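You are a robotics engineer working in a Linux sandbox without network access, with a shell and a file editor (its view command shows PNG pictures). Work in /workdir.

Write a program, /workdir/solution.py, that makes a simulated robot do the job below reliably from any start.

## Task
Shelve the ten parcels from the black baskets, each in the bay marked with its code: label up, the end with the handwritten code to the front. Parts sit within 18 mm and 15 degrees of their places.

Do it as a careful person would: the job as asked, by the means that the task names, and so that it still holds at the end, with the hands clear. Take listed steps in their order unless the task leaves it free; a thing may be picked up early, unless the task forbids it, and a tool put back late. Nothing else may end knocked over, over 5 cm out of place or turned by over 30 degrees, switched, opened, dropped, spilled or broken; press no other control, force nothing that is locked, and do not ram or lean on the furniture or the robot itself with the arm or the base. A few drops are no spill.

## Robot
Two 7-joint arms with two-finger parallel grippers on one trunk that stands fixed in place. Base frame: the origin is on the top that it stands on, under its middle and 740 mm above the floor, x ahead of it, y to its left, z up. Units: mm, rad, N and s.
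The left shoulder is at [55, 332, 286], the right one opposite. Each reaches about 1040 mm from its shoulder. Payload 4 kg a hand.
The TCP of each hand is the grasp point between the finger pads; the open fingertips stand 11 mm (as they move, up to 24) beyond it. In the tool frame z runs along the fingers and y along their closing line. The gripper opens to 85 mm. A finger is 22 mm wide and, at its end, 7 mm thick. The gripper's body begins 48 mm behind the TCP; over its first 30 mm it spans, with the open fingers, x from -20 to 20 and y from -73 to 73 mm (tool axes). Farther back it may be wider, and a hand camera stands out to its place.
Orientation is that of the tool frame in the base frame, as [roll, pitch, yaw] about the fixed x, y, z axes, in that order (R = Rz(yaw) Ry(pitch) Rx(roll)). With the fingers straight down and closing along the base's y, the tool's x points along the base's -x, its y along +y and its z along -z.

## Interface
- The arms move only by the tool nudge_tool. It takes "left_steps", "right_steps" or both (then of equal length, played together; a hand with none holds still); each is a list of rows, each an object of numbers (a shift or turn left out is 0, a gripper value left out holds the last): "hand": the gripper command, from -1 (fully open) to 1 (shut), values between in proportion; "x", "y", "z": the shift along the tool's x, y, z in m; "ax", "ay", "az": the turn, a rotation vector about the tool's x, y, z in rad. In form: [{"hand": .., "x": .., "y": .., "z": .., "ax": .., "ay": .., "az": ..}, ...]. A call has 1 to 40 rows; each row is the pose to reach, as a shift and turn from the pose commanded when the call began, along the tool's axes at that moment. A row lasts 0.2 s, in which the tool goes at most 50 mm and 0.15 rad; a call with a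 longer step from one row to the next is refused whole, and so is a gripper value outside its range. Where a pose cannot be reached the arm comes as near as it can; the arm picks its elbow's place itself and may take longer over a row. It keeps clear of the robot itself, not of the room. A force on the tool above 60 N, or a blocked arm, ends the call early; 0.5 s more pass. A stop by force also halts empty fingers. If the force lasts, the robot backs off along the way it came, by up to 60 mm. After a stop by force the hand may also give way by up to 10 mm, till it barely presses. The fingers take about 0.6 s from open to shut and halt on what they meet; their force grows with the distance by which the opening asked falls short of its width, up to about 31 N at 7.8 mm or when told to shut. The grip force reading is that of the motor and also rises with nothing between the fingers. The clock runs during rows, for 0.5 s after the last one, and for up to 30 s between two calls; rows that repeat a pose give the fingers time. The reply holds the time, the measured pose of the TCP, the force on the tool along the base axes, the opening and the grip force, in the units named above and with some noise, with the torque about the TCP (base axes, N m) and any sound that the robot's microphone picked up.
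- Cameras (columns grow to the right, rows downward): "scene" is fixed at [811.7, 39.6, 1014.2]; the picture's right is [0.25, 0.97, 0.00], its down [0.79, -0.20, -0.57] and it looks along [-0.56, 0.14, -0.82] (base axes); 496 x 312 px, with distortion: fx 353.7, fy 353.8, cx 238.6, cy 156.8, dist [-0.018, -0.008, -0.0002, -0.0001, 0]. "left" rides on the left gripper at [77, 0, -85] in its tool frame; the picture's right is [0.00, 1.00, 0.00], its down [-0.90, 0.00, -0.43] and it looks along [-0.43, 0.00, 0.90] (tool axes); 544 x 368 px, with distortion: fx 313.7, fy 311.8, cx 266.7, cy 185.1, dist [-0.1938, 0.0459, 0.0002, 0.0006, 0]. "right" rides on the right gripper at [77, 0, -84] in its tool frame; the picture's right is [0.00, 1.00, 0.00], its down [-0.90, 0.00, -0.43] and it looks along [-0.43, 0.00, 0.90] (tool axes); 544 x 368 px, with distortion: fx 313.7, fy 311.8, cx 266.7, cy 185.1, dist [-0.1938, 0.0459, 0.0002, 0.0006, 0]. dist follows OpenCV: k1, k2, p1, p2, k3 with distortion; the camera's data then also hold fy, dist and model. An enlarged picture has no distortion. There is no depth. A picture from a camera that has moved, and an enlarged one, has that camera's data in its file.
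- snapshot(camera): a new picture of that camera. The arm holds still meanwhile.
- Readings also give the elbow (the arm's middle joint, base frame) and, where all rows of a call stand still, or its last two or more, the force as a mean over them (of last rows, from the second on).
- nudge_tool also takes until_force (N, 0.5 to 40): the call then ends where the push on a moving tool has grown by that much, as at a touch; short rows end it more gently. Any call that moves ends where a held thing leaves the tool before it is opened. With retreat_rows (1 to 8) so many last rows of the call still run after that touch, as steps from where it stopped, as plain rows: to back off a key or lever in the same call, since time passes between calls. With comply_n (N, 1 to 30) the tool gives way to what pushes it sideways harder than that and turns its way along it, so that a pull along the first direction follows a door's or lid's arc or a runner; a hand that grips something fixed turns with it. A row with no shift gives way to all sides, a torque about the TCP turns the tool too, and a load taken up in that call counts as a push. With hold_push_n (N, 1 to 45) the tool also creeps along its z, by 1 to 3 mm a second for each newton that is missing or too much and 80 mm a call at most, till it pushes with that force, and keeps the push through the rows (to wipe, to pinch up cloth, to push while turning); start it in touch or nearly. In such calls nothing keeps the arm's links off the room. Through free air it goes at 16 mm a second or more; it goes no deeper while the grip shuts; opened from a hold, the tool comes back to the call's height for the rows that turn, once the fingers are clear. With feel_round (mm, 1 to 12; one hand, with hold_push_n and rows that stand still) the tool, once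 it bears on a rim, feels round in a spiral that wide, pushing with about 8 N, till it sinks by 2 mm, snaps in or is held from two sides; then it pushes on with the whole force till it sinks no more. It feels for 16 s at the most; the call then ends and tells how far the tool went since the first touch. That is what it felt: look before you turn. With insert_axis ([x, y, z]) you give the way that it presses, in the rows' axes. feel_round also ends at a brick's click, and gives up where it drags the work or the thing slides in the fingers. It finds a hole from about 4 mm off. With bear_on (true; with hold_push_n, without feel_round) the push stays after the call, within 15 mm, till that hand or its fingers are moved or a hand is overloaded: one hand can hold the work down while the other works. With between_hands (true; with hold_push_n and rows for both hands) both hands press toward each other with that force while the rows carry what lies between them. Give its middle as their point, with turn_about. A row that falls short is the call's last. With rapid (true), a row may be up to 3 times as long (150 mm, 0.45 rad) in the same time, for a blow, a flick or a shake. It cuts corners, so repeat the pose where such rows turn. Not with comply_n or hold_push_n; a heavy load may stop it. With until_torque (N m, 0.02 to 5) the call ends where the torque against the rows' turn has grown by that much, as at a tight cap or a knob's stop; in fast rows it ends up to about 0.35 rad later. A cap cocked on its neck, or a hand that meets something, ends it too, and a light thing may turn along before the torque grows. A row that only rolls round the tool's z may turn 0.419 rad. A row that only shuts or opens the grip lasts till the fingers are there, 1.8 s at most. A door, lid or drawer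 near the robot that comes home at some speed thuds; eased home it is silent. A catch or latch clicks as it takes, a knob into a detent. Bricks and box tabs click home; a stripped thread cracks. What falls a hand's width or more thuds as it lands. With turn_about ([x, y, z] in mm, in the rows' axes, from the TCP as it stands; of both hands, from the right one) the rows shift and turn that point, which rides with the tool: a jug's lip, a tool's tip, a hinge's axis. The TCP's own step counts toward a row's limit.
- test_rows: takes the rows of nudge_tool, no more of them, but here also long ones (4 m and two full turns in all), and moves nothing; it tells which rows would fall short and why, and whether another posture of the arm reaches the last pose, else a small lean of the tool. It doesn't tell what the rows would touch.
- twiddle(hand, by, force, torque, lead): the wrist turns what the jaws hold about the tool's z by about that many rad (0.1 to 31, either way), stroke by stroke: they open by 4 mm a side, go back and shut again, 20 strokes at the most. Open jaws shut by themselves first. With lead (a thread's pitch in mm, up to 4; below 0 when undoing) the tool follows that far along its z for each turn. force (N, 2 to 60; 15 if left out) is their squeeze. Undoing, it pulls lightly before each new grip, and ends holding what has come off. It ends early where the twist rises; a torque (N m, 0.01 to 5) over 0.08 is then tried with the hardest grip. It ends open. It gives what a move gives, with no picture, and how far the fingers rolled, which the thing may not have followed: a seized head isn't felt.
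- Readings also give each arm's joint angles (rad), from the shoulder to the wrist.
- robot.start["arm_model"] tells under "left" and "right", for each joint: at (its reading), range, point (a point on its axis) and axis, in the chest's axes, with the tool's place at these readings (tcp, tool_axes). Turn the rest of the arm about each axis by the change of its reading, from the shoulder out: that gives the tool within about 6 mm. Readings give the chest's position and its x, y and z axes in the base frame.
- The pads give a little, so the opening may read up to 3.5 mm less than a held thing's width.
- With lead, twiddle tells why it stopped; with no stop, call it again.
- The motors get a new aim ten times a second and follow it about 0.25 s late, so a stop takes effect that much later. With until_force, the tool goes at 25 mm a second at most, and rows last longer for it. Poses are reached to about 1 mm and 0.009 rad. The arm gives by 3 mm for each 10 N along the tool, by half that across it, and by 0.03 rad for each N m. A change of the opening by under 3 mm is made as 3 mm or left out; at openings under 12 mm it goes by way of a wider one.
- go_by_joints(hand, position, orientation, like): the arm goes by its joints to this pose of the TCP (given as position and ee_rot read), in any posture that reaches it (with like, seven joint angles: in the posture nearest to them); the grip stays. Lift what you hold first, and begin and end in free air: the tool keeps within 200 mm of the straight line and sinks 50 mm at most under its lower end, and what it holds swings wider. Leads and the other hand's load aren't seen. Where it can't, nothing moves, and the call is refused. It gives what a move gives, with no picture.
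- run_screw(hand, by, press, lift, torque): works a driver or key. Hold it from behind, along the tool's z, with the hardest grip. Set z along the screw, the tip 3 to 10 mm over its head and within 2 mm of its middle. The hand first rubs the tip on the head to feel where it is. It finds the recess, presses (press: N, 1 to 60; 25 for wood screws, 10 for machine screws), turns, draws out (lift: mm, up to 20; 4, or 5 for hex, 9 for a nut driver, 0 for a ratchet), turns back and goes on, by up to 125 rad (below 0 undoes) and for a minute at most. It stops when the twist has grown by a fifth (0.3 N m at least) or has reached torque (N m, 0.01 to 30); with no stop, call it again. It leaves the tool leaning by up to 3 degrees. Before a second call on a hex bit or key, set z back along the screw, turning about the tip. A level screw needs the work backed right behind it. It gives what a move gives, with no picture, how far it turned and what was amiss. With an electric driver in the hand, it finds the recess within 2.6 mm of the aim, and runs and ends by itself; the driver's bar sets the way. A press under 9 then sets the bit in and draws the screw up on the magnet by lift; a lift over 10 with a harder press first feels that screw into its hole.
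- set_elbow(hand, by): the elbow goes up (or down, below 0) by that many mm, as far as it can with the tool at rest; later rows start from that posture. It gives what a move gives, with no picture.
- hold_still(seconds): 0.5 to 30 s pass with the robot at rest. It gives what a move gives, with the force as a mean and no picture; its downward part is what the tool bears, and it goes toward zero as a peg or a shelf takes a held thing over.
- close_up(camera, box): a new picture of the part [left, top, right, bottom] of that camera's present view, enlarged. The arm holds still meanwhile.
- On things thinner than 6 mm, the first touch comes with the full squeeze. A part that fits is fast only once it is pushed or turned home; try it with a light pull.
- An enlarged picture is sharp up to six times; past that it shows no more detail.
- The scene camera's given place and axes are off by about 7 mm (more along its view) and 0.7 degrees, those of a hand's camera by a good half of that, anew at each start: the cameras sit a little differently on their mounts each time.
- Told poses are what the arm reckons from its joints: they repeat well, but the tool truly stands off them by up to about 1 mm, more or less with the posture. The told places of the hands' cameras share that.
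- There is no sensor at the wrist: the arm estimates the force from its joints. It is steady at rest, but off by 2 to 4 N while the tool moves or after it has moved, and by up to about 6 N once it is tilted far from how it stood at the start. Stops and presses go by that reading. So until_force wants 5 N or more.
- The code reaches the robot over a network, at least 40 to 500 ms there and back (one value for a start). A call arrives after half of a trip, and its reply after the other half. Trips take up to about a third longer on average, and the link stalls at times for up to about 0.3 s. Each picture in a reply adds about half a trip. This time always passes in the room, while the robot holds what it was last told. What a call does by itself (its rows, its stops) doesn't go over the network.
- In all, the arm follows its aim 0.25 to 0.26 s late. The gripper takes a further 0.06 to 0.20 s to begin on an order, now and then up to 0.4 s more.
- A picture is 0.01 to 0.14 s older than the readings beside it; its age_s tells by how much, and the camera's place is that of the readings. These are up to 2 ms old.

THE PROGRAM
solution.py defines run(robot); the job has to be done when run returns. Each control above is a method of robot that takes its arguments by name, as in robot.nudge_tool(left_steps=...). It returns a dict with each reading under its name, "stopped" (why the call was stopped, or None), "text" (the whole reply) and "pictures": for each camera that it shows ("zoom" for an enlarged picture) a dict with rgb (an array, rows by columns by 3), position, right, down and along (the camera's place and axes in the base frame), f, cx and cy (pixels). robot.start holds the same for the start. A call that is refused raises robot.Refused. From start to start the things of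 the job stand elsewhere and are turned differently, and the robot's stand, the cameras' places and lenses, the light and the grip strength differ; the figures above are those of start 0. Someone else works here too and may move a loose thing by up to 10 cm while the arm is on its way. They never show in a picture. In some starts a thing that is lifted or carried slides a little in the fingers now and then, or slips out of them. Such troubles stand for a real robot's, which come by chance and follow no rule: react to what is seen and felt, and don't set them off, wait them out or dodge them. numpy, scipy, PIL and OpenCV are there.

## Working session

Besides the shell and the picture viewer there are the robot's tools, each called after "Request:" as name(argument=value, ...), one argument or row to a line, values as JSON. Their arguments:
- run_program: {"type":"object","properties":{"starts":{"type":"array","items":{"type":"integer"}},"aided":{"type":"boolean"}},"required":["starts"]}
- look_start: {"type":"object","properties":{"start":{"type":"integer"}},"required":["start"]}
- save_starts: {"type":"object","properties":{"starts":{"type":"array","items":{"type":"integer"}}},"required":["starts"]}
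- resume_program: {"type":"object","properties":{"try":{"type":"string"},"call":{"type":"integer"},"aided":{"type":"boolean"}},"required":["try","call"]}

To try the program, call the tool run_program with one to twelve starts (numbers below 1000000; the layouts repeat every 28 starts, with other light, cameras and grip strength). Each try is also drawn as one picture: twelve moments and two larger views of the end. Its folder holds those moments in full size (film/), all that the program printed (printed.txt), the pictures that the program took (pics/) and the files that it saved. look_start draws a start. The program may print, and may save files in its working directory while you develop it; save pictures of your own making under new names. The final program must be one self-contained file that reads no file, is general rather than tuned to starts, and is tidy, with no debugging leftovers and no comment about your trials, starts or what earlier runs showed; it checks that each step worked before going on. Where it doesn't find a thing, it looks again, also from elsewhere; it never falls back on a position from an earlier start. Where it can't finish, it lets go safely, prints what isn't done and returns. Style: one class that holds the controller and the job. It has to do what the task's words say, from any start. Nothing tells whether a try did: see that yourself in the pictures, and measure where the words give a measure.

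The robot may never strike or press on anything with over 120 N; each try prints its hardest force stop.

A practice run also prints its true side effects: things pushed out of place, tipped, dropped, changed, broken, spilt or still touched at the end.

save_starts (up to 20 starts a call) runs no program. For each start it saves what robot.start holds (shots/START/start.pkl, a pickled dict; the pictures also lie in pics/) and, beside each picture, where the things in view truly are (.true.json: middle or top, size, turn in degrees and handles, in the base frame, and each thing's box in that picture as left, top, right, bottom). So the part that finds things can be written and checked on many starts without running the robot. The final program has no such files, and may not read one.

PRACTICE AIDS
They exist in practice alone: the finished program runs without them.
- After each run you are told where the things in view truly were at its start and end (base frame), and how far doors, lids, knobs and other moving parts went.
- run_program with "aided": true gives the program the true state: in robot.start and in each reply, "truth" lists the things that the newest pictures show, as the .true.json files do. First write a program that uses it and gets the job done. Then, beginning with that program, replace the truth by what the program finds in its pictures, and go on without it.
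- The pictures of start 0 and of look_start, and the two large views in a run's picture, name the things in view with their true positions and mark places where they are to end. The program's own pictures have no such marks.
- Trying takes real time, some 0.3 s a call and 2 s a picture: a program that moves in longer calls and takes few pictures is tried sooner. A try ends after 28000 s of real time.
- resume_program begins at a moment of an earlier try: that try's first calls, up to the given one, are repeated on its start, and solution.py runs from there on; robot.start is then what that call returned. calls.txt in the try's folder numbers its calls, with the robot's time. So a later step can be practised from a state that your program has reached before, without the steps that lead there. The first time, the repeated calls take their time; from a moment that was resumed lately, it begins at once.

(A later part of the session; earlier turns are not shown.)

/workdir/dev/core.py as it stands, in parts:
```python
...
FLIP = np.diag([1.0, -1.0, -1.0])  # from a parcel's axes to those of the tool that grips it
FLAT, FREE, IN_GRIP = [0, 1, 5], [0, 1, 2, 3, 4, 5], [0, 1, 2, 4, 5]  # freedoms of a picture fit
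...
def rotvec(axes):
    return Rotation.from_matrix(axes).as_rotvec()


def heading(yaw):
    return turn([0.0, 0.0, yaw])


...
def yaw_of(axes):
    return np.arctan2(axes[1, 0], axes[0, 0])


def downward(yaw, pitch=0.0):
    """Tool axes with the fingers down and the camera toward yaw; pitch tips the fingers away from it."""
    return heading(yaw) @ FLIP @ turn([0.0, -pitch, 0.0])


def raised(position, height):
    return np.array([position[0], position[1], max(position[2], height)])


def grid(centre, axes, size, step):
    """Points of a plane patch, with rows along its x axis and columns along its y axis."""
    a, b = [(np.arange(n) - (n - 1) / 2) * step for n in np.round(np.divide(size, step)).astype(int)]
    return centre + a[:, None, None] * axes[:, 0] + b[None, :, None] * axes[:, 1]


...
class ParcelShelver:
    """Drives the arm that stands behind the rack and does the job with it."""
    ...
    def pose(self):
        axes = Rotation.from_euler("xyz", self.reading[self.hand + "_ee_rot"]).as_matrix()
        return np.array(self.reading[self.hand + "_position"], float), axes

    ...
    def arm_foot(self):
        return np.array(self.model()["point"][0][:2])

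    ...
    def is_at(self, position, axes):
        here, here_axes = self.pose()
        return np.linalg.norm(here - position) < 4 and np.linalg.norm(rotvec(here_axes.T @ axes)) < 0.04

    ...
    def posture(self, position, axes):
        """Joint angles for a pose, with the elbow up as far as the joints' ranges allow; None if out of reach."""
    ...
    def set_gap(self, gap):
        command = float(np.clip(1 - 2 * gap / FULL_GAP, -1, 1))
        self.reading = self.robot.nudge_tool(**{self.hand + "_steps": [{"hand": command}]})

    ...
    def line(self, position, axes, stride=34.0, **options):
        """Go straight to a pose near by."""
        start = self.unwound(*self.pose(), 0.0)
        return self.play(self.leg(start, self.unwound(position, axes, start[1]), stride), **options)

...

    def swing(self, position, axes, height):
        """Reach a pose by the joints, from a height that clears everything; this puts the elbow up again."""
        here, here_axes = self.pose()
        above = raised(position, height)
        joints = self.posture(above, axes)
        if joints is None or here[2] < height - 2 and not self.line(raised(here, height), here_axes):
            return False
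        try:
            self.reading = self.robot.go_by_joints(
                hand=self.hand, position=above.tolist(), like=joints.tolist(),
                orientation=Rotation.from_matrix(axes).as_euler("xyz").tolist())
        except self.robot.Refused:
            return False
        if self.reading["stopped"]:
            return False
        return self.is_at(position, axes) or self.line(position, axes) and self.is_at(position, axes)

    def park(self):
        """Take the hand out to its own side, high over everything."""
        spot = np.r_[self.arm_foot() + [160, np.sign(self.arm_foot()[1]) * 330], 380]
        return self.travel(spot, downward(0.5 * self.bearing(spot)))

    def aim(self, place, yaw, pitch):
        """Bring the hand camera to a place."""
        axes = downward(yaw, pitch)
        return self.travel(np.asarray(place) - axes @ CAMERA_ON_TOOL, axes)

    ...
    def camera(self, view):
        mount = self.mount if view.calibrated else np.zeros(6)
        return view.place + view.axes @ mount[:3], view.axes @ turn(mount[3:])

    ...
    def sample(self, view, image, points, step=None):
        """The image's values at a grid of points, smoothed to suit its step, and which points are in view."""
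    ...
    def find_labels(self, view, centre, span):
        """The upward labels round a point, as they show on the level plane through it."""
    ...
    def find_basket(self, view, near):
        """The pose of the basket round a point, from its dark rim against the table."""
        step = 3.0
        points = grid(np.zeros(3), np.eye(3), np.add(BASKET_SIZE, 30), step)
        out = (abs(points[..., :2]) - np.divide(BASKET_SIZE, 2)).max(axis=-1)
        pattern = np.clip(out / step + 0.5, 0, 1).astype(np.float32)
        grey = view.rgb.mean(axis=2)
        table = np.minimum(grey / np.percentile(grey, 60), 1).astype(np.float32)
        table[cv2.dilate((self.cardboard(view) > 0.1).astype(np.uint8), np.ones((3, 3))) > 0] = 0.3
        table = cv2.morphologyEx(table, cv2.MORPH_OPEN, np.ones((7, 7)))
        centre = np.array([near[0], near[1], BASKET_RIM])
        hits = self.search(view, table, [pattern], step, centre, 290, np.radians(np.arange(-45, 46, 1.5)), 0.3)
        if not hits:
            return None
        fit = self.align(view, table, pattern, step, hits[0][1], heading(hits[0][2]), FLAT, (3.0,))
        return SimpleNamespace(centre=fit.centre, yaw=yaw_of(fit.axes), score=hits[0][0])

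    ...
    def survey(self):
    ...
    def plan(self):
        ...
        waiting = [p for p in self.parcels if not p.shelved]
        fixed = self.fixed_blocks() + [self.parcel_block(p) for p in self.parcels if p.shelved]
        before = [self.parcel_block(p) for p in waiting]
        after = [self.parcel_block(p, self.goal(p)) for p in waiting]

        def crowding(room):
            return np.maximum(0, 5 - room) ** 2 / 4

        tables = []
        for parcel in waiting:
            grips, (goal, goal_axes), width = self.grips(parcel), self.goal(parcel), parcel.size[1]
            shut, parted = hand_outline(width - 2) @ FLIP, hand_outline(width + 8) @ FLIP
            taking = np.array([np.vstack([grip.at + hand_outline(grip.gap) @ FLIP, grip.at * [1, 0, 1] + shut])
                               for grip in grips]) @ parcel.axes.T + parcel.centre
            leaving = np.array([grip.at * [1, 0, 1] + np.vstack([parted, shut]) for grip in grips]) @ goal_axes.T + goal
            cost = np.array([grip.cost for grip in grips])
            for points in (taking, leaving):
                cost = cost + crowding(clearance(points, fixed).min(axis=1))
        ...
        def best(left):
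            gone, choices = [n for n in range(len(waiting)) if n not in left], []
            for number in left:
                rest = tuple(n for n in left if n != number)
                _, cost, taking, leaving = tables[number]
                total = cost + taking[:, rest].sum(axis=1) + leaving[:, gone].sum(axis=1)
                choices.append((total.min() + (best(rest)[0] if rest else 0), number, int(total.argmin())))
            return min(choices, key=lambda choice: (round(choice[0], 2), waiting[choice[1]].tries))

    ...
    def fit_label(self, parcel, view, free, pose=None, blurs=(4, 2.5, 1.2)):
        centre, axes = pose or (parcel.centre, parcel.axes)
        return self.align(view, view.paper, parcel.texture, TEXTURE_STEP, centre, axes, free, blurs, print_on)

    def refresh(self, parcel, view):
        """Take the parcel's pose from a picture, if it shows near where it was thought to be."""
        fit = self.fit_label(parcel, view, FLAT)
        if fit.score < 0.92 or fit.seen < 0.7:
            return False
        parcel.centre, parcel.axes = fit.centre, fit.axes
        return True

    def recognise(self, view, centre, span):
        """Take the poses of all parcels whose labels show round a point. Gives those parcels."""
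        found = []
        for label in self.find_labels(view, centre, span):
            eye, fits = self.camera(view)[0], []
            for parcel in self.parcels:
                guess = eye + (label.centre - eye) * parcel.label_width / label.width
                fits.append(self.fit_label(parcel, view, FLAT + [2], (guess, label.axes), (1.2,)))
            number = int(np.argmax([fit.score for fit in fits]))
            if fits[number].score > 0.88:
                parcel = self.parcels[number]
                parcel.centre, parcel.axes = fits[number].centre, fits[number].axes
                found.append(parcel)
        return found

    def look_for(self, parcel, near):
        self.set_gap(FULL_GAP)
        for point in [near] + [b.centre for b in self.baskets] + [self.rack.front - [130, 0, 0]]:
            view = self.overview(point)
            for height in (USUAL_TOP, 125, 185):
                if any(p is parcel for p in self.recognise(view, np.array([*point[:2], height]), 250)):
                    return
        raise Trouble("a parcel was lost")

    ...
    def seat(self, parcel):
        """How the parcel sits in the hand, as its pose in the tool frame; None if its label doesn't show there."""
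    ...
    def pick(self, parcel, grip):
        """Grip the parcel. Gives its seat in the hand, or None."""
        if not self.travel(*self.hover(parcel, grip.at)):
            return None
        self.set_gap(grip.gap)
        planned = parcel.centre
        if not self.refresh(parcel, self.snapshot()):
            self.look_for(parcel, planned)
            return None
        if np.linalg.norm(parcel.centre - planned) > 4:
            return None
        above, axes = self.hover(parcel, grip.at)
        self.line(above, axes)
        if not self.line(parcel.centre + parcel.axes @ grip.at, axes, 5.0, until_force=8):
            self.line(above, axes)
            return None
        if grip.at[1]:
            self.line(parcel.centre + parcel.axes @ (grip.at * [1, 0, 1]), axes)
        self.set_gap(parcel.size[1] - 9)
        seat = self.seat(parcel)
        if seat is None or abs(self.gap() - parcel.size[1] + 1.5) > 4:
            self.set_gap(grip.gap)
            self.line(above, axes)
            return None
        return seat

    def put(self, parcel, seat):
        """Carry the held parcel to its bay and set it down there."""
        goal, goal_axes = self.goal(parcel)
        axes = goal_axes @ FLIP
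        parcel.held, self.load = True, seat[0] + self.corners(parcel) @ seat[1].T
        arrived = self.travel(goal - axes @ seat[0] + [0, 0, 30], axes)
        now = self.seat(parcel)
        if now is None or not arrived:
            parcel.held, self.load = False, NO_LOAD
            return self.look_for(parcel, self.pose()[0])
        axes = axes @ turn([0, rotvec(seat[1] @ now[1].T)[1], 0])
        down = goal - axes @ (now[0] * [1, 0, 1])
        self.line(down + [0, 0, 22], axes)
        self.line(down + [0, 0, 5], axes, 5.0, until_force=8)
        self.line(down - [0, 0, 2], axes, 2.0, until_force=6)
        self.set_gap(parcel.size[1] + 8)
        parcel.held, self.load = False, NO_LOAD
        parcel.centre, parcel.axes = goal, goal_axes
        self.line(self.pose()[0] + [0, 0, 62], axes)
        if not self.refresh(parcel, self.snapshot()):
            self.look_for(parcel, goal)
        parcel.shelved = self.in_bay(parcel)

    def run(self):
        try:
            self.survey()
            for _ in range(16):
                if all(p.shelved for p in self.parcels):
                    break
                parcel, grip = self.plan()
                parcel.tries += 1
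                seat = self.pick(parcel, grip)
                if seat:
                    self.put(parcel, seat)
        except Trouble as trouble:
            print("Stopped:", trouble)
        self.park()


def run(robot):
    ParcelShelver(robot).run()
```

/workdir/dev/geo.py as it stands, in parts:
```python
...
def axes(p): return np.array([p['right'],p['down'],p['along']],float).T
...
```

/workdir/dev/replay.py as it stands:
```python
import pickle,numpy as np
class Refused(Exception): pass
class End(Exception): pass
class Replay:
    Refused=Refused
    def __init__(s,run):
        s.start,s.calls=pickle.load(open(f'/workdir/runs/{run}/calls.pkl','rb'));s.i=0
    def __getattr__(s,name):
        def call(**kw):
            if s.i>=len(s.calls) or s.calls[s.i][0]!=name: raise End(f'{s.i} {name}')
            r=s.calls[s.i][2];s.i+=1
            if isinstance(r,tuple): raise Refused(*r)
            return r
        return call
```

View /workdir/runs/013_start27/film.png

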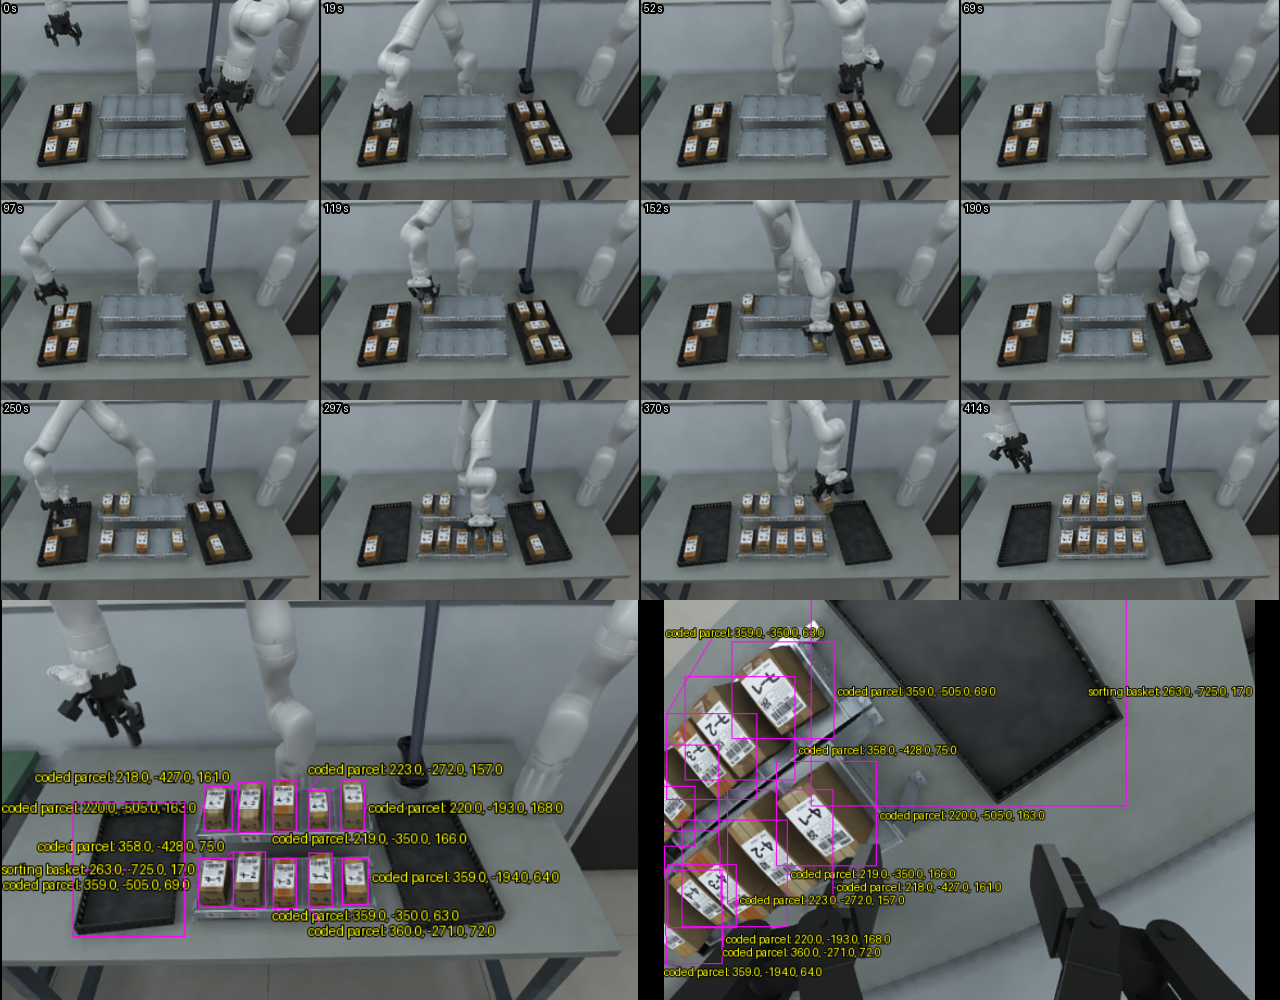

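```bash
cd /workdir && sed -n '308,324p' runs/013_start9/trace.txt | cut -c1-420; echo; sed -n '163,180p' runs/013_start0/trace.txt | cut -c1-200; echo;  sed -n '66,82p;278,296p' runs/013_start27/trace.txt | cut -c1-260
```

```text
refresh P4-1[105.1, -720.4, 56.9]R[0.0, 0.0, -166.2] -> True
  #206 t328 nudge n2 [105.5, -720.3, 98.4] q [-1.3, 0.5, 0.1, 2.0, -0.1, 0.7, -1.3] ex 99.1 gap 67.7 0.0 F [-0.1, 1.6, 2.4] 
  #207 t331 nudge n11 [104.8, -719.8, 48.5] q [-1.4, 0.6, 0.1, 2.0, -0.1, 0.5, -1.3] ex 103.1 gap 67.7 0.2 F [0.9, 1.2, 1.7] 
  #208 t332 nudge n1 [104.6, -720.8, 49.0] q [-1.4, 0.6, 0.1, 2.0, -0.1, 0.5, -1.3] ex 103.1 gap 47.5 23.3 F [-0.5, 2.0, 2.0] 
  #209 snapshot
seat P4-1[105.1, -720.4, 56.9]R[0.0, 0.0, -166.2] -> ([0.0, -0.1, -9.6] R[-180.0, -0.8, -0.2])
pick P4-1[105.1, -720.4, 56.9]R[0.0, 0.0, -166.2] -> ([0.0, -0.1, -9.6] R[-180.0, -0.8, -0.2])
  #210 t334 nudge n31 [104.8, -720.1, 205.3] q [-1.3, 0.3, 0.2, 1.8, -0.1, 1.0, -1.4] ex 87.0 gap 38.9 0.1 F [3.0, 1.1, -0.7] STOP stopped in row 6 (right hand): the held thing left the tool; the commanded pose is now the measured one
  #211 snapshot
seat P4-1[105.1, -720.4, 56.9]R[0.0, 0.0, -166.2] -> None
  #212 t336 nudge n1 [105.1, -720.2, 205.5] q [-1.3, 0.3, 0.2, 1.8, -0.1, 1.0, -1.4] ex 87.0 gap 85.0 0.1 F [1.0, 1.8, -1.2] 
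  #213 t340 nudge n15 [104.4, -645.8, 328.6] q [-1.2, -0.2, 0.1, 2.0, 0.1, 1.1, -0.2] ex 34.0 gap 85.0 0.1 F [-0.5, 0.0, -0.7] 
  #214 snapshot
recognise view -> (P4-1[107.6, -720.3, 57.6]R[0.0, 0.0, -161.4])
look_for P4-1[107.6, -720.3, 57.6]R[0.0, 0.0, -161.4] -> None
put P4-1[107.6, -720.3, 57.6]R[0.0, 0.0, -161.4] -> None
plan -> (P4-1[107.6, -720.3, 57.6]R[0.0, 0.0, -161.4] {at=[0.0, 0.0, -8.2] gap=67.74 cost=0.30})

  #114 t195 nudge n3 [218.0, 171.2, 242.2] q [-1.0, -0.7, -1.0, 2.2, -0.6, 1.4, 0.2] ex -83.1 gap 57.2 0.0 F [-1.8, 0.4, -0.2] 
  #115 snapshot
refresh P4-2[219.2, 170.9, 188.0]R[0.0, 0.0, -1.4] -> True
in_bay P4-2[219.2, 170.9, 188.0]R[0.0, 0.0, -1.4] -> True
put P4-2[219.2, 170.9, 188.0]R[0.0, 0.0, -1.4] -> None
plan -> (P4-1[193.3, -165.4, 60.1]R[0.0, 0.0, 12.5] {at=[0.0, 0.0, -8.1] gap=67.64 cost=0.30})
  #116 t197 nudge n3 [218.0, 171.6, 276.5] q [-1.0, -0.6, -1.0, 2.1, -0.5, 1.5, 0.2] ex -89.0 gap 57.2 0.1 F [-0.4, -0.9, 0.4] 
  REFUSED go_by_joints it found no way there; nothing moved
swing -> False
pick P4-1[193.3, -165.4, 60.1]R[0.0, 0.0, 12.5] -> None
plan -> (P4-3[404.4, -163.5, 67.6]R[0.0, 0.0, 170.6] {at=[0.0, 0.0, -8.5] gap=69.74 cost=0.30})
  #117 t205 go_by n0 [404.3, -163.8, 275.9] q [0.9, 0.8, -0.0, 0.8, 0.0, 1.6, 2.3] ex 234.9 gap 57.2 0.0 F [0.6, 0.0, 0.8] 
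  #118 t207 nudge n6 [404.3, -163.6, 117.6] q [0.9, 0.9, -0.1, 1.2, 0.0, 1.1, 2.3] ex 254.1 gap 57.2 0.0 F [-1.1, -1.4, 0.3] 
swing -> True
  #119 t208 nudge n1 [404.3, -163.4, 118.2] q [0.9, 0.9, -0.0, 1.2, 0.0, 1.1, 2.3] ex 251.0 gap 69.9 0.1 F [-0.9, -0.7, -0.4] 
  #120 snapshot
refresh P4-3[403.6, -162.8, 67.6]R[0.0, 0.0, 170.7] -> True
  #121 t209 nudge n2 [404.4, -163.5, 116.9] q [0.9, 0.9, -0.1, 1.2, 0.0, 1.1, 2.3] ex 253.9 gap 69.9 0.0 F [-1.4, -0.8, -0.3] 

match_codes -> 0.97
plan -> (P7-3[144.5, -692.3, 49.3]R[0.0, 0.0, 2.6] {at=[0.0, 0.0, -8.8] gap=71.61 cost=0.30})
  #48 t74 nudge n2 [210.6, 7.4, 214.9] q [1.8, 0.2, 0.6, 2.0, 0.1, 0.9, -1.3] ex 47.1 gap 85.2 0.0 F [0.8, -0.5, 2.7] 
  #49 t83 go_by n0 [144.7, -692.6, 214.5] q [-1.3, 0.3, 0.0, 1.9, -0.0, 1.0, 1.4] ex 80.8 gap 85.2 0.0 F [1.5, -0.7, 1.8] 
  #50 t84 nudge n5 [144.8, -691.7, 102.2] q [-1.3, 0.5, 0.0, 2.0, -0.0, 0.6, 1.4] ex 101.0 gap 85.2 0.1 F [1.5, -0.3, 2.0] 
swing -> True
  #51 t85 nudge n1 [144.8, -691.7, 102.2] q [-1.3, 0.5, 0.0, 2.1, -0.0, 0.6, 1.4] ex 101.0 gap 72.0 0.0 F [1.3, -0.2, 1.9] 
  #52 snapshot
refresh P7-3[144.5, -692.3, 49.3]R[0.0, 0.0, 2.6] -> False
  #53 t87 nudge n1 [144.8, -691.7, 102.1] q [-1.3, 0.5, 0.0, 2.1, -0.0, 0.6, 1.4] ex 101.0 gap 85.2 0.1 F [1.3, -0.2, 1.8] 
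  #54 t91 nudge n18 [143.5, -618.8, 329.0] q [-1.2, -0.2, 0.0, 2.0, 0.1, 1.1, -0.4] ex 24.0 gap 85.2 0.2 F [0.1, -1.7, 2.7] 
  #55 snapshot
recognise view -> (P7-2[263.6, -726.4, 72.4]R[0.0, 0.0, 100.5] P7-3[158.0, -718.8, 49.0]R[0.0, 0.0, 3.6] P4-1[156.5, -783.5, 59.3]R[0.0, 0.0, -167.5] P4-3[385.7, -758.1, 58.8]R[0.0, 0.0, 9.9])
look_for P7-3[158.0, -718.8, 49.0]R[0.0, 0.0, 3.6] -> None
pick P7-3[158.0, -718.8, 49.0]R[0.0, 0.0, 3.6] -> None
plan -> (P4-1[156.5, -783.5, 59.3]R[0.0, 0.0, -167.5] {at=[7.0, 4.5, 3.9] gap=63.35 cost=4.05})
  #56 t97 nudge n15 [150.6, -790.0, 113.7] q [-1.3, 0.6, 0.2, 1.7, -0.1, 0.8, -1.4] ex 125.0 gap 85.2 0.1 F [1.9, -1.8, 2.5] 
in_bay P4-4[222.7, -272.3, 177.9]R[0.0, 0.0, 1.8] -> True
put P4-4[222.7, -272.3, 177.9]R[0.0, 0.0, 1.8] -> None
plan -> (P4-3[385.7, -758.1, 58.8]R[0.0, 0.0, 9.9] {at=[0.0, 0.0, -8.6] gap=70.41 cost=0.30})
  #188 t338 nudge n2 [222.7, -272.3, 266.8] q [0.6, -0.3, 0.2, 2.2, 0.1, 1.2, -0.4] ex -41.8 gap 54.4 0.0 F [0.1, -0.7, -0.1] 
  #189 t343 go_by n0 [385.8, -758.3, 266.3] q [-0.9, 0.6, 0.0, 1.2, -0.0, 1.4, 1.1] ex 196.0 gap 54.4 0.0 F [0.5, -0.2, 1.8] 
  #190 t345 nudge n6 [386.5, -757.9, 100.9] q [-0.9, 0.7, 0.0, 1.5, -0.0, 0.9, 1.1] ex 228.0 gap 54.4 0.0 F [0.0, -0.5, 3.1] 
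swing -> True
  #191 t346 nudge n1 [386.1, -757.5, 101.3] q [-0.9, 0.7, 0.0, 1.5, -0.0, 0.9, 1.1] ex 227.0 gap 70.4 0.3 F [-0.6, -1.0, 3.3] 
  #192 snapshot
refresh P4-3[377.3, -758.1, 58.8]R[0.0, 0.0, 10.3] -> True
pick P4-3[377.3, -758.1, 58.8]R[0.0, 0.0, 10.3] -> None
plan -> (P4-5[387.8, -21.2, 69.6]R[0.0, 0.0, -170.7] {at=[0.0, 0.0, -7.7] gap=64.81 cost=0.30})
  #193 t348 nudge n6 [386.4, -757.9, 261.9] q [-0.9, 0.6, 0.0, 1.2, -0.0, 1.4, 1.1] ex 195.1 gap 70.4 0.1 F [-0.6, -0.7, 1.4] 
  #194 t353 go_by n0 [387.4, -21.1, 262.2] q [0.7, 0.4, -0.0, 1.5, 0.0, 1.2, 2.5] ex 176.0 gap 70.4 0.0 F [0.2, -1.7, 1.1] 
  #195 t355 nudge n6 [388.1, -22.2, 111.3] q [0.7, 0.6, -0.0, 1.8, 0.0, 0.8, 2.5] ex 231.9 gap 70.4 0.1 F [0.8, -0.4, 2.8] 
swing -> True
  #196 t356 nudge n1 [387.7, -22.4, 110.9] q [0.7, 0.6, -0.0, 1.8, 0.0, 0.8, 2.5] ex 231.9 gap 64.4 0.1 F [0.6, -0.6, 2.7] 
  #197 snapshot
refresh P4-5[387.1, -21.4, 69.6]R[0.0, 0.0, -170.9] -> True
```

View /workdir/start0/pics/000_scene.png

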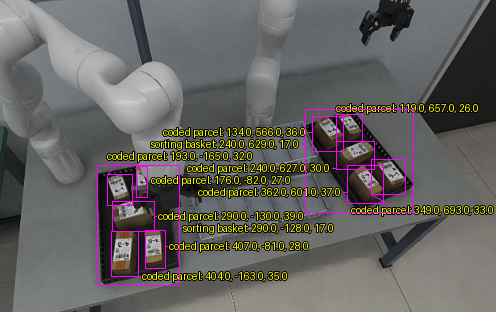

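```bash
cd /workdir && cat > tmp/s3.py <<'E'
import sys,pickle,json;sys.path.insert(0,'dev')
from core import *
from replay import *
R=Replay('013_start0');j=ParcelShelver(R);j.survey()
ims=[];f=j.fit_label;seen=set()
def spy(parcel,view,free,pose=None,blurs=(4,2.5,1.2)):
    r=f(parcel,view,free,pose,blurs)
    if not parcel.held and parcel.centre[2]<80:
        g=f(parcel,view,FREE,(r.centre,r.axes),(1.2,))
        print('grip' if free==IN_GRIP else 'hover',parcel.size.round(),((g.centre-parcel.centre)@parcel.axes).round(1),np.degrees(rotvec(parcel.axes.T@g.axes)).round(1),round(g.score,3))
        if free==IN_GRIP:
            G=grid(parcel.centre,parcel.axes,(120,64),.4)
            ims.append(np.vstack([j.sample(v,v.rgb,G)[0] for v in (parcel.portrait,view)]))
    return r
j.fit_label=spy;j.survey=lambda:None
try:j.run()
except End as e:print(e)
cv2.imwrite('tmp/m.png',np.hstack(ims)[...,::-1].astype(np.uint8))
E
python3 tmp/s3.py
```

```text
hover [90. 47. 44.] [ 1.2 -0.4  0.9] [-0.1 -0.4 -0. ] 0.988
grip [90. 47. 44.] [-1.8 -0.7 -1.8] [0.1 1.4 0.2] 0.982
hover [91. 55. 58.] [0.4 0.  0.9] [-0.8 -1.1  0. ] 0.982
grip [91. 55. 58.] [-1.1 -0.9 -0.5] [-0.6  0.   1. ] 0.979
hover [98. 45. 67.] [ 1.2 -0.2  0.7] [ 0.4  0.1 -0.2] 0.992
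grip [98. 45. 67.] [-3.1  0.3 -2.8] [ 0.4  2.8 -0. ] 0.977
hover [110.  49.  53.] [ 0.  -0.1  0.3] [ 1.  -0.6 -0.1] 0.987
grip [110.  49.  53.] [-2.5  1.  -3. ] [ 1.   1.5 -0.9] 0.986
hover [109.  50.  64.] [ 0.9 -0.6  0.1] [ 1.   0.1 -0.1] 0.989
grip [109.  50.  64.] [-4.  -0.6 -4. ] [1.1 2.8 0.4] 0.983
hover [95. 46. 49.] [ 0.7 -0.1  0.9] [ 1.6 -0.6 -0.3] 0.991
grip [95. 46. 49.] [-2.2  0.5 -2.4] [ 0.8  1.6 -0.5] 0.971
hover [87. 48. 56.] [ 0.7 -0.4  0.9] [-0.3 -0.2  0. ] 0.981
grip [87. 48. 56.] [-3.  -0.3 -3.4] [-0.   2.3  0.3] 0.966
hover [107.  52.  46.] [ 0.6 -0.1  0.3] [-0.4 -0.5 -0.1] 0.986
grip [107.  52.  46.] [-1.6 -0.3 -1.6] [-0.4  0.6 -0.3] 0.984
hover [94. 53. 65.] [-0.  0. -0.] [ 0.3 -0.1 -0.2] 0.987
grip [94. 53. 65.] [-3.  -0.9 -3.2] [0.2 2.2 0.2] 0.971
hover [103.  54.  71.] [0.8 0.  0.1] [-0.5 -0.3 -0.1] 0.992
grip [103.  54.  71.] [-2.2 -0.1 -1.9] [-0.3  1.1 -0.3] 0.985
```

View /workdir/tmp/m.png

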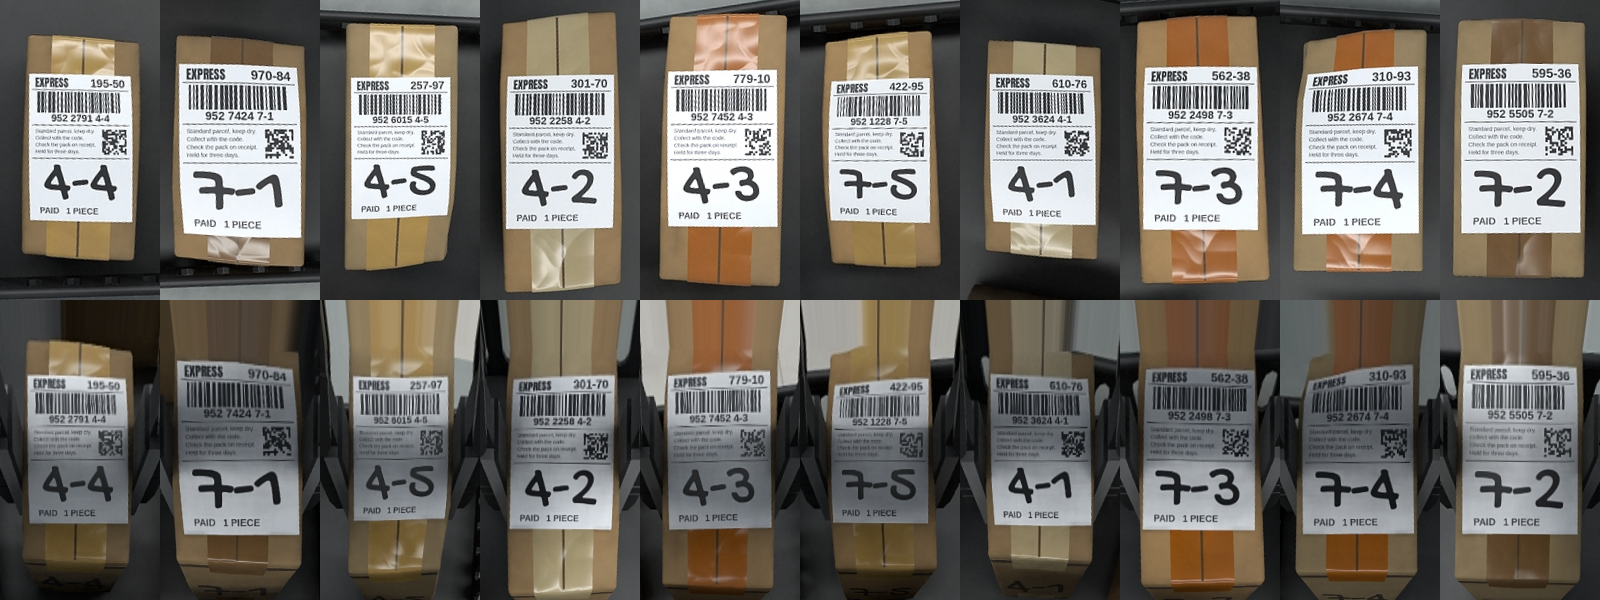

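```bash
cd /workdir && grep -h -B3 '^seat' runs/013_*/trace.txt | grep -o 'gap [0-9.]* [0-9.]*' | awk '$3>5{printf "%s/%s ",$2,$3}' | cut -c1-900; python3 - <<'E'
s=open('dev/core.py').read()
a=s.index("    def swing(");b=s.index("    def park(")
s=s[:a]+'''    def swing(self, position, axes, height):
        """Reach a pose by the joints, from a height that clears everything; this puts the elbow up again."""
        here, here_axes = self.pose()
        if here[2] < height - 2 and not self.line(raised(here, height), here_axes):
            return False
        if not self.by_joints(raised(position, height), axes):
            for bearing in (self.bearing(here) / 2, self.bearing(position) / 2):
                stop = np.r_[self.arm_foot() + 400 * heading(bearing)[:2, 0], max(height, 280)]
                self.by_joints(stop, downward(bearing))
            if not self.by_joints(raised(position, height), axes):
                return False
        return self.is_at(position, axes) or self.line(position, axes) and self.is_at(position, axes)

    def by_joints(self, position, axes):
        joints = self.posture(position, axes)
        if joints is None:
            return False
        try:
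            self.reading = self.robot.go_by_joints(
                hand=self.hand, position=position.tolist(), like=joints.tolist(),
                orientation=Rotation.from_matrix(axes).as_euler("xyz").tolist())
        except self.robot.Refused:
            return False
        return not self.reading["stopped"]

'''+s[b:]
a=s.index("    def refresh(");b=s.index("    def look_for(")
s=s[:a]+'''    def refresh(self, parcel, view):
        """Take the parcel's pose from a close picture, if it shows near where it was thought to be."""
        fit = self.fit_label(parcel, view, FLAT)
        fit = self.fit_label(parcel, view, FREE, (fit.centre, fit.axes), (2.5, 1.2))
        if fit.score < 0.93 or fit.seen < 0.7:
            return False
        if fit.axes[2, 2] > np.cos(0.06):
            fit = self.fit_label(parcel, view, FLAT + [2], (fit.centre, heading(yaw_of(fit.axes))), (1.2,))
        parcel.centre, parcel.axes = fit.centre, fit.axes
        return True

    def recognise(self, view, centre, span):
        """Take the poses of all parcels whose labels show round a point. Gives those parcels."""
        found, eye = [], self.camera(view)[0]
        for label in self.find_labels(view, centre, span):
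            fits = [self.fit_label(p, view, FLAT + [2], (eye + (label.centre - eye) * p.label_width / label.width,
                                                         label.axes), (1.2,)) for p in self.parcels]
            parcel, fit = max(zip(self.parcels, fits), key=lambda pair: pair[1].score)
            if fit.score > 0.88:
                if abs(fit.centre[2] - parcel.centre[2]) < 12:
                    fit.centre = eye + (fit.centre - eye) * (eye[2] - parcel.centre[2]) / (eye[2] - fit.centre[2])
                parcel.centre, parcel.axes = fit.centre, fit.axes
                found.append(parcel)
        return found

'''+s[b:]
s=s.replace("self.set_gap(parcel.size[1] - 9)","self.set_gap(parcel.size[1] - 5)")
s=s.replace('''            return None
        return seat
''','''            return None
        return seat, -grip.at * [1, 0, 1] @ FLIP
''')
s=s.replace('''    def put(self, parcel, seat):''','''    def put(self, parcel, seat, nominal):''')
s=s.replace("down = goal - axes @ (now[0] * [1, 0, 1])","down = goal - axes @ (nominal + (now[0] - seat[0]) * [1, 0, 1])")
s=s.replace("self.put(parcel, seat)","self.put(parcel, *seat)")
s=s.replace("key=lambda choice: (round(choice[0], 2), waiting[choice[1]].tries))","key=lambda choice: (round(choice[0], 2), waiting[choice[1]].tries // 2, away[choice[1]]))")
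s=s.replace('''        tables = []
''','''        tables, away = [], [np.linalg.norm(p.centre - self.pose()[0]) for p in waiting]
''')
open('dev/core.py','w').write(s)
E
cat dev/core.py dev/dbg.py > solution.py; python3 -c "import solution"
```

```text
46.0/29.0 46.0/28.5 46.0/28.4 54.0/29.8 54.0/30.0 42.8/18.4 42.8/18.7 42.8/19.2 46.8/17.9 47.2/18.8 47.6/25.6 47.6/19.1 47.6/19.4 44.5/28.1 44.5/27.4 44.5/27.4 46.0/27.0 45.6/26.1 50.8/29.3 50.8/29.8 50.8/26.1 50.4/26.0 52.8/28.5 52.8/28.5 54.4/24.7 54.4/24.9 47.2/29.0 47.2/29.0 47.2/29.1 51.1/24.8 51.1/24.2 43.9/26.3 43.9/25.8 43.9/25.4 52.0/29.1 52.0/28.3 45.6/27.0 45.6/26.4 45.6/26.7 43.9/27.9 43.6/27.9 43.6/28.5 48.0/27.8 48.0/27.4 48.8/27.0 48.8/27.4 52.4/28.0 52.4/27.2 47.2/28.4 47.2/27.4 47.2/28.1 44.4/32.2 44.4/32.2 44.4/31.9 54.4/28.0 54.4/27.8 46.8/28.2 46.8/28.2 49.2/28.9 49.2/28.5 52.8/33.4 52.8/33.0 50.4/30.0 50.4/29.8 43.6/28.0 43.6/26.9 43.6/27.2 42.8/30.9 42.8/30.9 42.8/30.4 48.4/30.7 48.4/29.9 51.5/23.2 50.8/22.9 45.4/20.8 45.4/20.8 45.4/21.1 46.8/24.0 46.1/23.0 46.1/22.9 51.8/21.2 51.8/21.0 43.9/20.8 43.9/21.2 54.7/22.6 54.7/22.8 53.3/20.7 53.3/19.8 48.2/21.0 47.9/20.4 
```

Request:
run_program(
  starts=[1,2,3,4,5,6,7,8],
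)

```text
start 1: the program ran to its end; ended at 392 s after 216 calls; force stops 0; side effects: none; picture: runs/014_start1/film.png
truly, at the start (base frame, mm): coded parcel middle [394.0, -202.0, 35.0], turned 83.0 degrees; coded parcel middle [413.0, -111.0, 28.0], turned -102.0 degrees; coded parcel middle [289.0, -141.0, 39.0], turned 174.0 degrees; coded parcel middle [170.0, -167.0, 32.0], turned -95.0 degrees; coded parcel middle [185.0, -75.0, 27.0], turned 79.0 degrees; coded parcel middle [365.0, 569.0, 37.0], turned -96.0 degrees; coded parcel middle [381.0, 660.0, 33.0], turned 78.0 degrees; coded parcel middle [257.0, 630.0, 30.0], turned -5.0 degrees; coded parcel middle [138.0, 603.0, 36.0], turned 85.0 degrees; coded parcel middle [150.0, 696.0, 26.0], turned -102.0 degrees; sorting basket middle [257.0, 632.0, 17.0], turned 82.0 degrees; sorting basket middle [289.0, -139.0, 17.0], turned 81.0 degrees
truly, at the end (base frame, mm): coded parcel middle [215.0, 249.0, 166.0], turned 88.0 degrees; coded parcel middle [359.0, 406.0, 64.0], turned 91.0 degrees; coded parcel middle [357.0, 171.0, 75.0], turned 89.0 degrees; coded parcel middle [219.0, 93.0, 163.0], turned 88.0 degrees; coded parcel middle [355.0, 250.0, 63.0], turned 90.0 degrees; coded parcel middle [216.0, 406.0, 168.0], turned 90.0 degrees; coded parcel middle [359.0, 93.0, 69.0], turned 88.0 degrees; coded parcel middle [216.0, 171.0, 161.0], turned 92.0 degrees; coded parcel middle [358.0, 327.0, 72.0], turned 90.0 degrees; coded parcel middle [217.0, 328.0, 157.0], turned 89.0 degrees; sorting basket middle [257.0, 632.0, 17.0], turned 82.0 degrees; label feeder middle [194.0, -925.0, 38.0], turned 90.0 degrees
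shelved 10 tries 10

start 2: the program ran to its end; ended at 433 s after 214 calls; force stops 0; side effects: none; picture: runs/014_start2/film.png
truly, at the start (base frame, mm): coded parcel middle [348.0, -764.0, 35.0], turned 93.0 degrees; coded parcel middle [350.0, -671.0, 28.0], turned -92.0 degrees; coded parcel middle [234.0, -723.0, 39.0], turned -176.0 degrees; coded parcel middle [121.0, -771.0, 32.0], turned -85.0 degrees; coded parcel middle [119.0, -678.0, 27.0], turned 89.0 degrees; coded parcel middle [388.0, -23.0, 37.0], turned -91.0 degrees; coded parcel middle [394.0, 70.0, 33.0], turned 83.0 degrees; coded parcel middle [274.0, 27.0, 30.0], turned 0.0 degrees; coded parcel middle [158.0, -11.0, 36.0], turned 90.0 degrees; coded parcel middle [189.0, 80.0, 26.0], turned -97.0 degrees; sorting basket middle [274.0, 29.0, 17.0], turned 87.0 degrees; sorting basket middle [234.0, -721.0, 17.0], turned 91.0 degrees
truly, at the end (base frame, mm): coded parcel middle [216.0, -350.0, 166.0], turned 89.0 degrees; coded parcel middle [358.0, -195.0, 64.0], turned 90.0 degrees; coded parcel middle [356.0, -429.0, 75.0], turned 89.0 degrees; coded parcel middle [219.0, -506.0, 163.0], turned 89.0 degrees; coded parcel middle [356.0, -351.0, 63.0], turned 91.0 degrees; coded parcel middle [218.0, -194.0, 168.0], turned 89.0 degrees; coded parcel middle [358.0, -507.0, 69.0], turned 88.0 degrees; coded parcel middle [215.0, -428.0, 161.0], turned 91.0 degrees; coded parcel middle [358.0, -273.0, 72.0], turned 90.0 degrees; coded parcel middle [219.0, -272.0, 157.0], turned 89.0 degrees; sorting basket middle [234.0, -721.0, 17.0], turned 91.0 degrees
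shelved 10 tries 10

start 3: the program ran to its end; ended at 396 s after 211 calls; force stops 0; side effects: none; picture: runs/014_start3/film.png
truly, at the start (base frame, mm): coded parcel middle [364.0, -651.0, 35.0], turned -69.0 degrees; coded parcel middle [369.0, -568.0, 28.0], turned -87.0 degrees; coded parcel middle [257.0, -630.0, 39.0], turned -171.0 degrees; coded parcel middle [150.0, -686.0, 32.0], turned -80.0 degrees; coded parcel middle [139.0, -594.0, 27.0], turned 94.0 degrees; coded parcel middle [387.0, 48.0, 37.0], turned -103.0 degrees; coded parcel middle [413.0, 137.0, 33.0], turned 71.0 degrees; coded parcel middle [309.0, 106.0, 30.0], turned 165.0 degrees; coded parcel middle [165.0, 108.0, 36.0], turned 78.0 degrees; coded parcel middle [165.0, 204.0, 26.0], turned -22.0 degrees; sorting basket middle [257.0, -628.0, 17.0], turned 96.0 degrees; sorting basket middle [287.0, 123.0, 17.0], turned 75.0 degrees
truly, at the end (base frame, mm): coded parcel middle [215.0, -250.0, 166.0], turned 88.0 degrees; coded parcel middle [359.0, -94.0, 64.0], turned 92.0 degrees; coded parcel middle [357.0, -329.0, 75.0], turned 90.0 degrees; coded parcel middle [219.0, -406.0, 163.0], turned 88.0 degrees; coded parcel middle [355.0, -250.0, 63.0], turned 91.0 degrees; coded parcel middle [217.0, -94.0, 168.0], turned 90.0 degrees; coded parcel middle [359.0, -406.0, 69.0], turned 89.0 degrees; coded parcel middle [215.0, -328.0, 161.0], turned 91.0 degrees; coded parcel middle [358.0, -172.0, 72.0], turned 89.0 degrees; coded parcel middle [218.0, -172.0, 157.0], turned 88.0 degrees; sorting basket middle [257.0, -628.0, 17.0], turned 96.0 degrees
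shelved 10 tries 10

start 4: the program ran to its end; ended at 422 s after 220 calls; force stops 0; side effects: none; picture: runs/014_start4/film.png
truly, at the start (base frame, mm): coded parcel middle [383.0, -145.0, 35.0], turned 97.0 degrees; coded parcel middle [378.0, -52.0, 28.0], turned -88.0 degrees; coded parcel middle [266.0, -111.0, 39.0], turned -172.0 degrees; coded parcel middle [137.0, -160.0, 32.0], turned -176.0 degrees; coded parcel middle [148.0, -73.0, 27.0], turned 93.0 degrees; coded parcel middle [335.0, 601.0, 37.0], turned -83.0 degrees; coded parcel middle [334.0, 689.0, 33.0], turned 105.0 degrees; coded parcel middle [216.0, 636.0, 30.0], turned 8.0 degrees; coded parcel middle [106.0, 583.0, 36.0], turned 98.0 degrees; coded parcel middle [97.0, 675.0, 26.0], turned -89.0 degrees; sorting basket middle [266.0, -109.0, 17.0], turned 95.0 degrees; sorting basket middle [216.0, 638.0, 17.0], turned 95.0 degrees
truly, at the end (base frame, mm): coded parcel middle [216.0, 250.0, 166.0], turned 89.0 degrees; coded parcel middle [359.0, 406.0, 64.0], turned 91.0 degrees; coded parcel middle [266.0, -111.0, 39.0], turned -172.0 degrees; coded parcel middle [220.0, 94.0, 163.0], turned 89.0 degrees; coded parcel middle [356.0, 249.0, 63.0], turned 91.0 degrees; coded parcel middle [218.0, 406.0, 168.0], turned 90.0 degrees; coded parcel middle [359.0, 94.0, 69.0], turned 89.0 degrees; coded parcel middle [218.0, 172.0, 161.0], turned 92.0 degrees; coded parcel middle [358.0, 328.0, 72.0], turned 90.0 degrees; coded parcel middle [220.0, 329.0, 157.0], turned 89.0 degrees; sorting basket middle [216.0, 638.0, 17.0], turned 95.0 degrees; label feeder middle [194.0, -925.0, 38.0], turned 90.0 degrees
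shelved 9 tries 11

start 5: the program ran to its end; ended at 392 s after 215 calls; force stops 0; side effects: none; picture: runs/014_start5/film.png
truly, at the start (base frame, mm): coded parcel middle [273.0, -783.0, 35.0], turned 79.0 degrees; coded parcel middle [318.0, -696.0, 28.0], turned -19.0 degrees; coded parcel middle [173.0, -698.0, 39.0], turned -34.0 degrees; coded parcel middle [51.0, -734.0, 32.0], turned -99.0 degrees; coded parcel middle [71.0, -643.0, 27.0], turned 75.0 degrees; coded parcel middle [378.0, 1.0, 37.0], turned -82.0 degrees; coded parcel middle [370.0, 94.0, 33.0], turned 92.0 degrees; coded parcel middle [258.0, 33.0, 30.0], turned 9.0 degrees; coded parcel middle [150.0, -23.0, 36.0], turned 99.0 degrees; coded parcel middle [138.0, 69.0, 26.0], turned -88.0 degrees; sorting basket middle [172.0, -713.0, 17.0], turned 77.0 degrees; sorting basket middle [258.0, 35.0, 17.0], turned 96.0 degrees
truly, at the end (base frame, mm): coded parcel middle [216.0, -350.0, 166.0], turned 88.0 degrees; coded parcel middle [357.0, -193.0, 64.0], turned 91.0 degrees; coded parcel middle [357.0, -429.0, 75.0], turned 90.0 degrees; coded parcel middle [218.0, -506.0, 163.0], turned 88.0 degrees; coded parcel middle [355.0, -350.0, 63.0], turned 91.0 degrees; coded parcel middle [218.0, -194.0, 168.0], turned 90.0 degrees; coded parcel middle [359.0, -507.0, 69.0], turned 88.0 degrees; coded parcel middle [216.0, -428.0, 161.0], turned 92.0 degrees; coded parcel middle [358.0, -272.0, 72.0], turned 90.0 degrees; coded parcel middle [218.0, -271.0, 157.0], turned 89.0 degrees; sorting basket middle [172.0, -713.0, 17.0], turned 77.0 degrees
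shelved 10 tries 10

start 6: the program ran to its end; ended at 533 s after 257 calls; force stops 0; side effects: none; picture: runs/014_start6/film.png
truly, at the start (base frame, mm): coded parcel middle [364.0, -155.0, 35.0], turned 96.0 degrees; coded parcel middle [360.0, -62.0, 28.0], turned -89.0 degrees; coded parcel middle [247.0, -121.0, 39.0], turned -173.0 degrees; coded parcel middle [138.0, -175.0, 32.0], turned -82.0 degrees; coded parcel middle [130.0, -82.0, 27.0], turned 92.0 degrees; coded parcel middle [294.0, 547.0, 37.0], turned -108.0 degrees; coded parcel middle [346.0, 626.0, 33.0], turned 164.0 degrees; coded parcel middle [201.0, 629.0, 30.0], turned -17.0 degrees; coded parcel middle [100.0, 635.0, 36.0], turned -98.0 degrees; coded parcel middle [109.0, 714.0, 26.0], turned -114.0 degrees; sorting basket middle [247.0, -119.0, 17.0], turned 94.0 degrees; sorting basket middle [201.0, 631.0, 17.0], turned 70.0 degrees
truly, at the end (base frame, mm): coded parcel middle [217.0, 249.0, 166.0], turned 88.0 degrees; coded parcel middle [357.0, 406.0, 64.0], turned 91.0 degrees; coded parcel middle [357.0, 171.0, 75.0], turned 90.0 degrees; coded parcel middle [219.0, 94.0, 163.0], turned 90.0 degrees; coded parcel middle [356.0, 250.0, 63.0], turned 91.0 degrees; coded parcel middle [217.0, 406.0, 168.0], turned 90.0 degrees; coded parcel middle [359.0, 94.0, 69.0], turned 89.0 degrees; coded parcel middle [216.0, 171.0, 161.0], turned 92.0 degrees; coded parcel middle [358.0, 328.0, 72.0], turned 90.0 degrees; coded parcel middle [109.0, 714.0, 26.0], turned -114.0 degrees; sorting basket middle [201.0, 631.0, 17.0], turned 70.0 degrees; label feeder middle [194.0, -925.0, 38.0], turned 90.0 degrees
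shelved 9 tries 14

start 7: the program ran to its end; ended at 472 s after 222 calls; force stops 0; side effects: none; picture: runs/014_start7/film.png
truly, at the start (base frame, mm): coded parcel middle [392.0, -699.0, 35.0], turned 90.0 degrees; coded parcel middle [398.0, -606.0, 28.0], turned -95.0 degrees; coded parcel middle [279.0, -633.0, 39.0], turned -17.0 degrees; coded parcel middle [165.0, -693.0, 32.0], turned -88.0 degrees; coded parcel middle [167.0, -600.0, 27.0], turned 86.0 degrees; coded parcel middle [408.0, -8.0, 37.0], turned -89.0 degrees; coded parcel middle [412.0, 85.0, 33.0], turned 85.0 degrees; coded parcel middle [293.0, 38.0, 30.0], turned 2.0 degrees; coded parcel middle [178.0, -4.0, 36.0], turned 92.0 degrees; coded parcel middle [179.0, 89.0, 26.0], turned -95.0 degrees; sorting basket middle [280.0, -650.0, 17.0], turned 88.0 degrees; sorting basket middle [293.0, 40.0, 17.0], turned 89.0 degrees
truly, at the end (base frame, mm): coded parcel middle [216.0, -300.0, 166.0], turned 89.0 degrees; coded parcel middle [359.0, -145.0, 64.0], turned 91.0 degrees; coded parcel middle [357.0, -378.0, 75.0], turned 90.0 degrees; coded parcel middle [219.0, -456.0, 163.0], turned 89.0 degrees; coded parcel middle [355.0, -300.0, 63.0], turned 91.0 degrees; coded parcel middle [217.0, -144.0, 168.0], turned 90.0 degrees; coded parcel middle [358.0, -456.0, 69.0], turned 88.0 degrees; coded parcel middle [214.0, -378.0, 161.0], turned 92.0 degrees; coded parcel middle [356.0, -222.0, 72.0], turned 90.0 degrees; coded parcel middle [218.0, -222.0, 157.0], turned 89.0 degrees; sorting basket middle [280.0, -650.0, 17.0], turned 88.0 degrees
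shelved 10 tries 11

start 8: the program ran to its end; ended at 412 s after 241 calls; force stops 0; side effects: none; picture: runs/014_start8/film.png
truly, at the start (base frame, mm): coded parcel middle [405.0, -134.0, 35.0], turned 93.0 degrees; coded parcel middle [406.0, -41.0, 28.0], turned -92.0 degrees; coded parcel middle [290.0, -93.0, 39.0], turned -176.0 degrees; coded parcel middle [178.0, -140.0, 32.0], turned -85.0 degrees; coded parcel middle [175.0, -47.0, 27.0], turned 89.0 degrees; coded parcel middle [346.0, 578.0, 37.0], turned -80.0 degrees; coded parcel middle [335.0, 671.0, 33.0], turned 94.0 degrees; coded parcel middle [225.0, 607.0, 30.0], turned 11.0 degrees; coded parcel middle [118.0, 548.0, 36.0], turned 101.0 degrees; coded parcel middle [104.0, 640.0, 26.0], turned -86.0 degrees; sorting basket middle [290.0, -91.0, 17.0], turned 91.0 degrees; sorting basket middle [225.0, 609.0, 17.0], turned 98.0 degrees
truly, at the end (base frame, mm): coded parcel middle [218.0, 251.0, 166.0], turned 88.0 degrees; coded parcel middle [360.0, 407.0, 64.0], turned 92.0 degrees; coded parcel middle [358.0, 172.0, 75.0], turned 90.0 degrees; coded parcel middle [220.0, 95.0, 163.0], turned 89.0 degrees; coded parcel middle [357.0, 250.0, 63.0], turned 92.0 degrees; coded parcel middle [219.0, 406.0, 168.0], turned 90.0 degrees; coded parcel middle [360.0, 94.0, 69.0], turned 90.0 degrees; coded parcel middle [217.0, 172.0, 161.0], turned 92.0 degrees; coded parcel middle [359.0, 329.0, 72.0], turned 89.0 degrees; coded parcel middle [220.0, 329.0, 157.0], turned 88.0 degrees; sorting basket middle [225.0, 609.0, 17.0], turned 98.0 degrees; label feeder middle [194.0, -925.0, 38.0], turned 90.0 degrees
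shelved 10 tries 12
```

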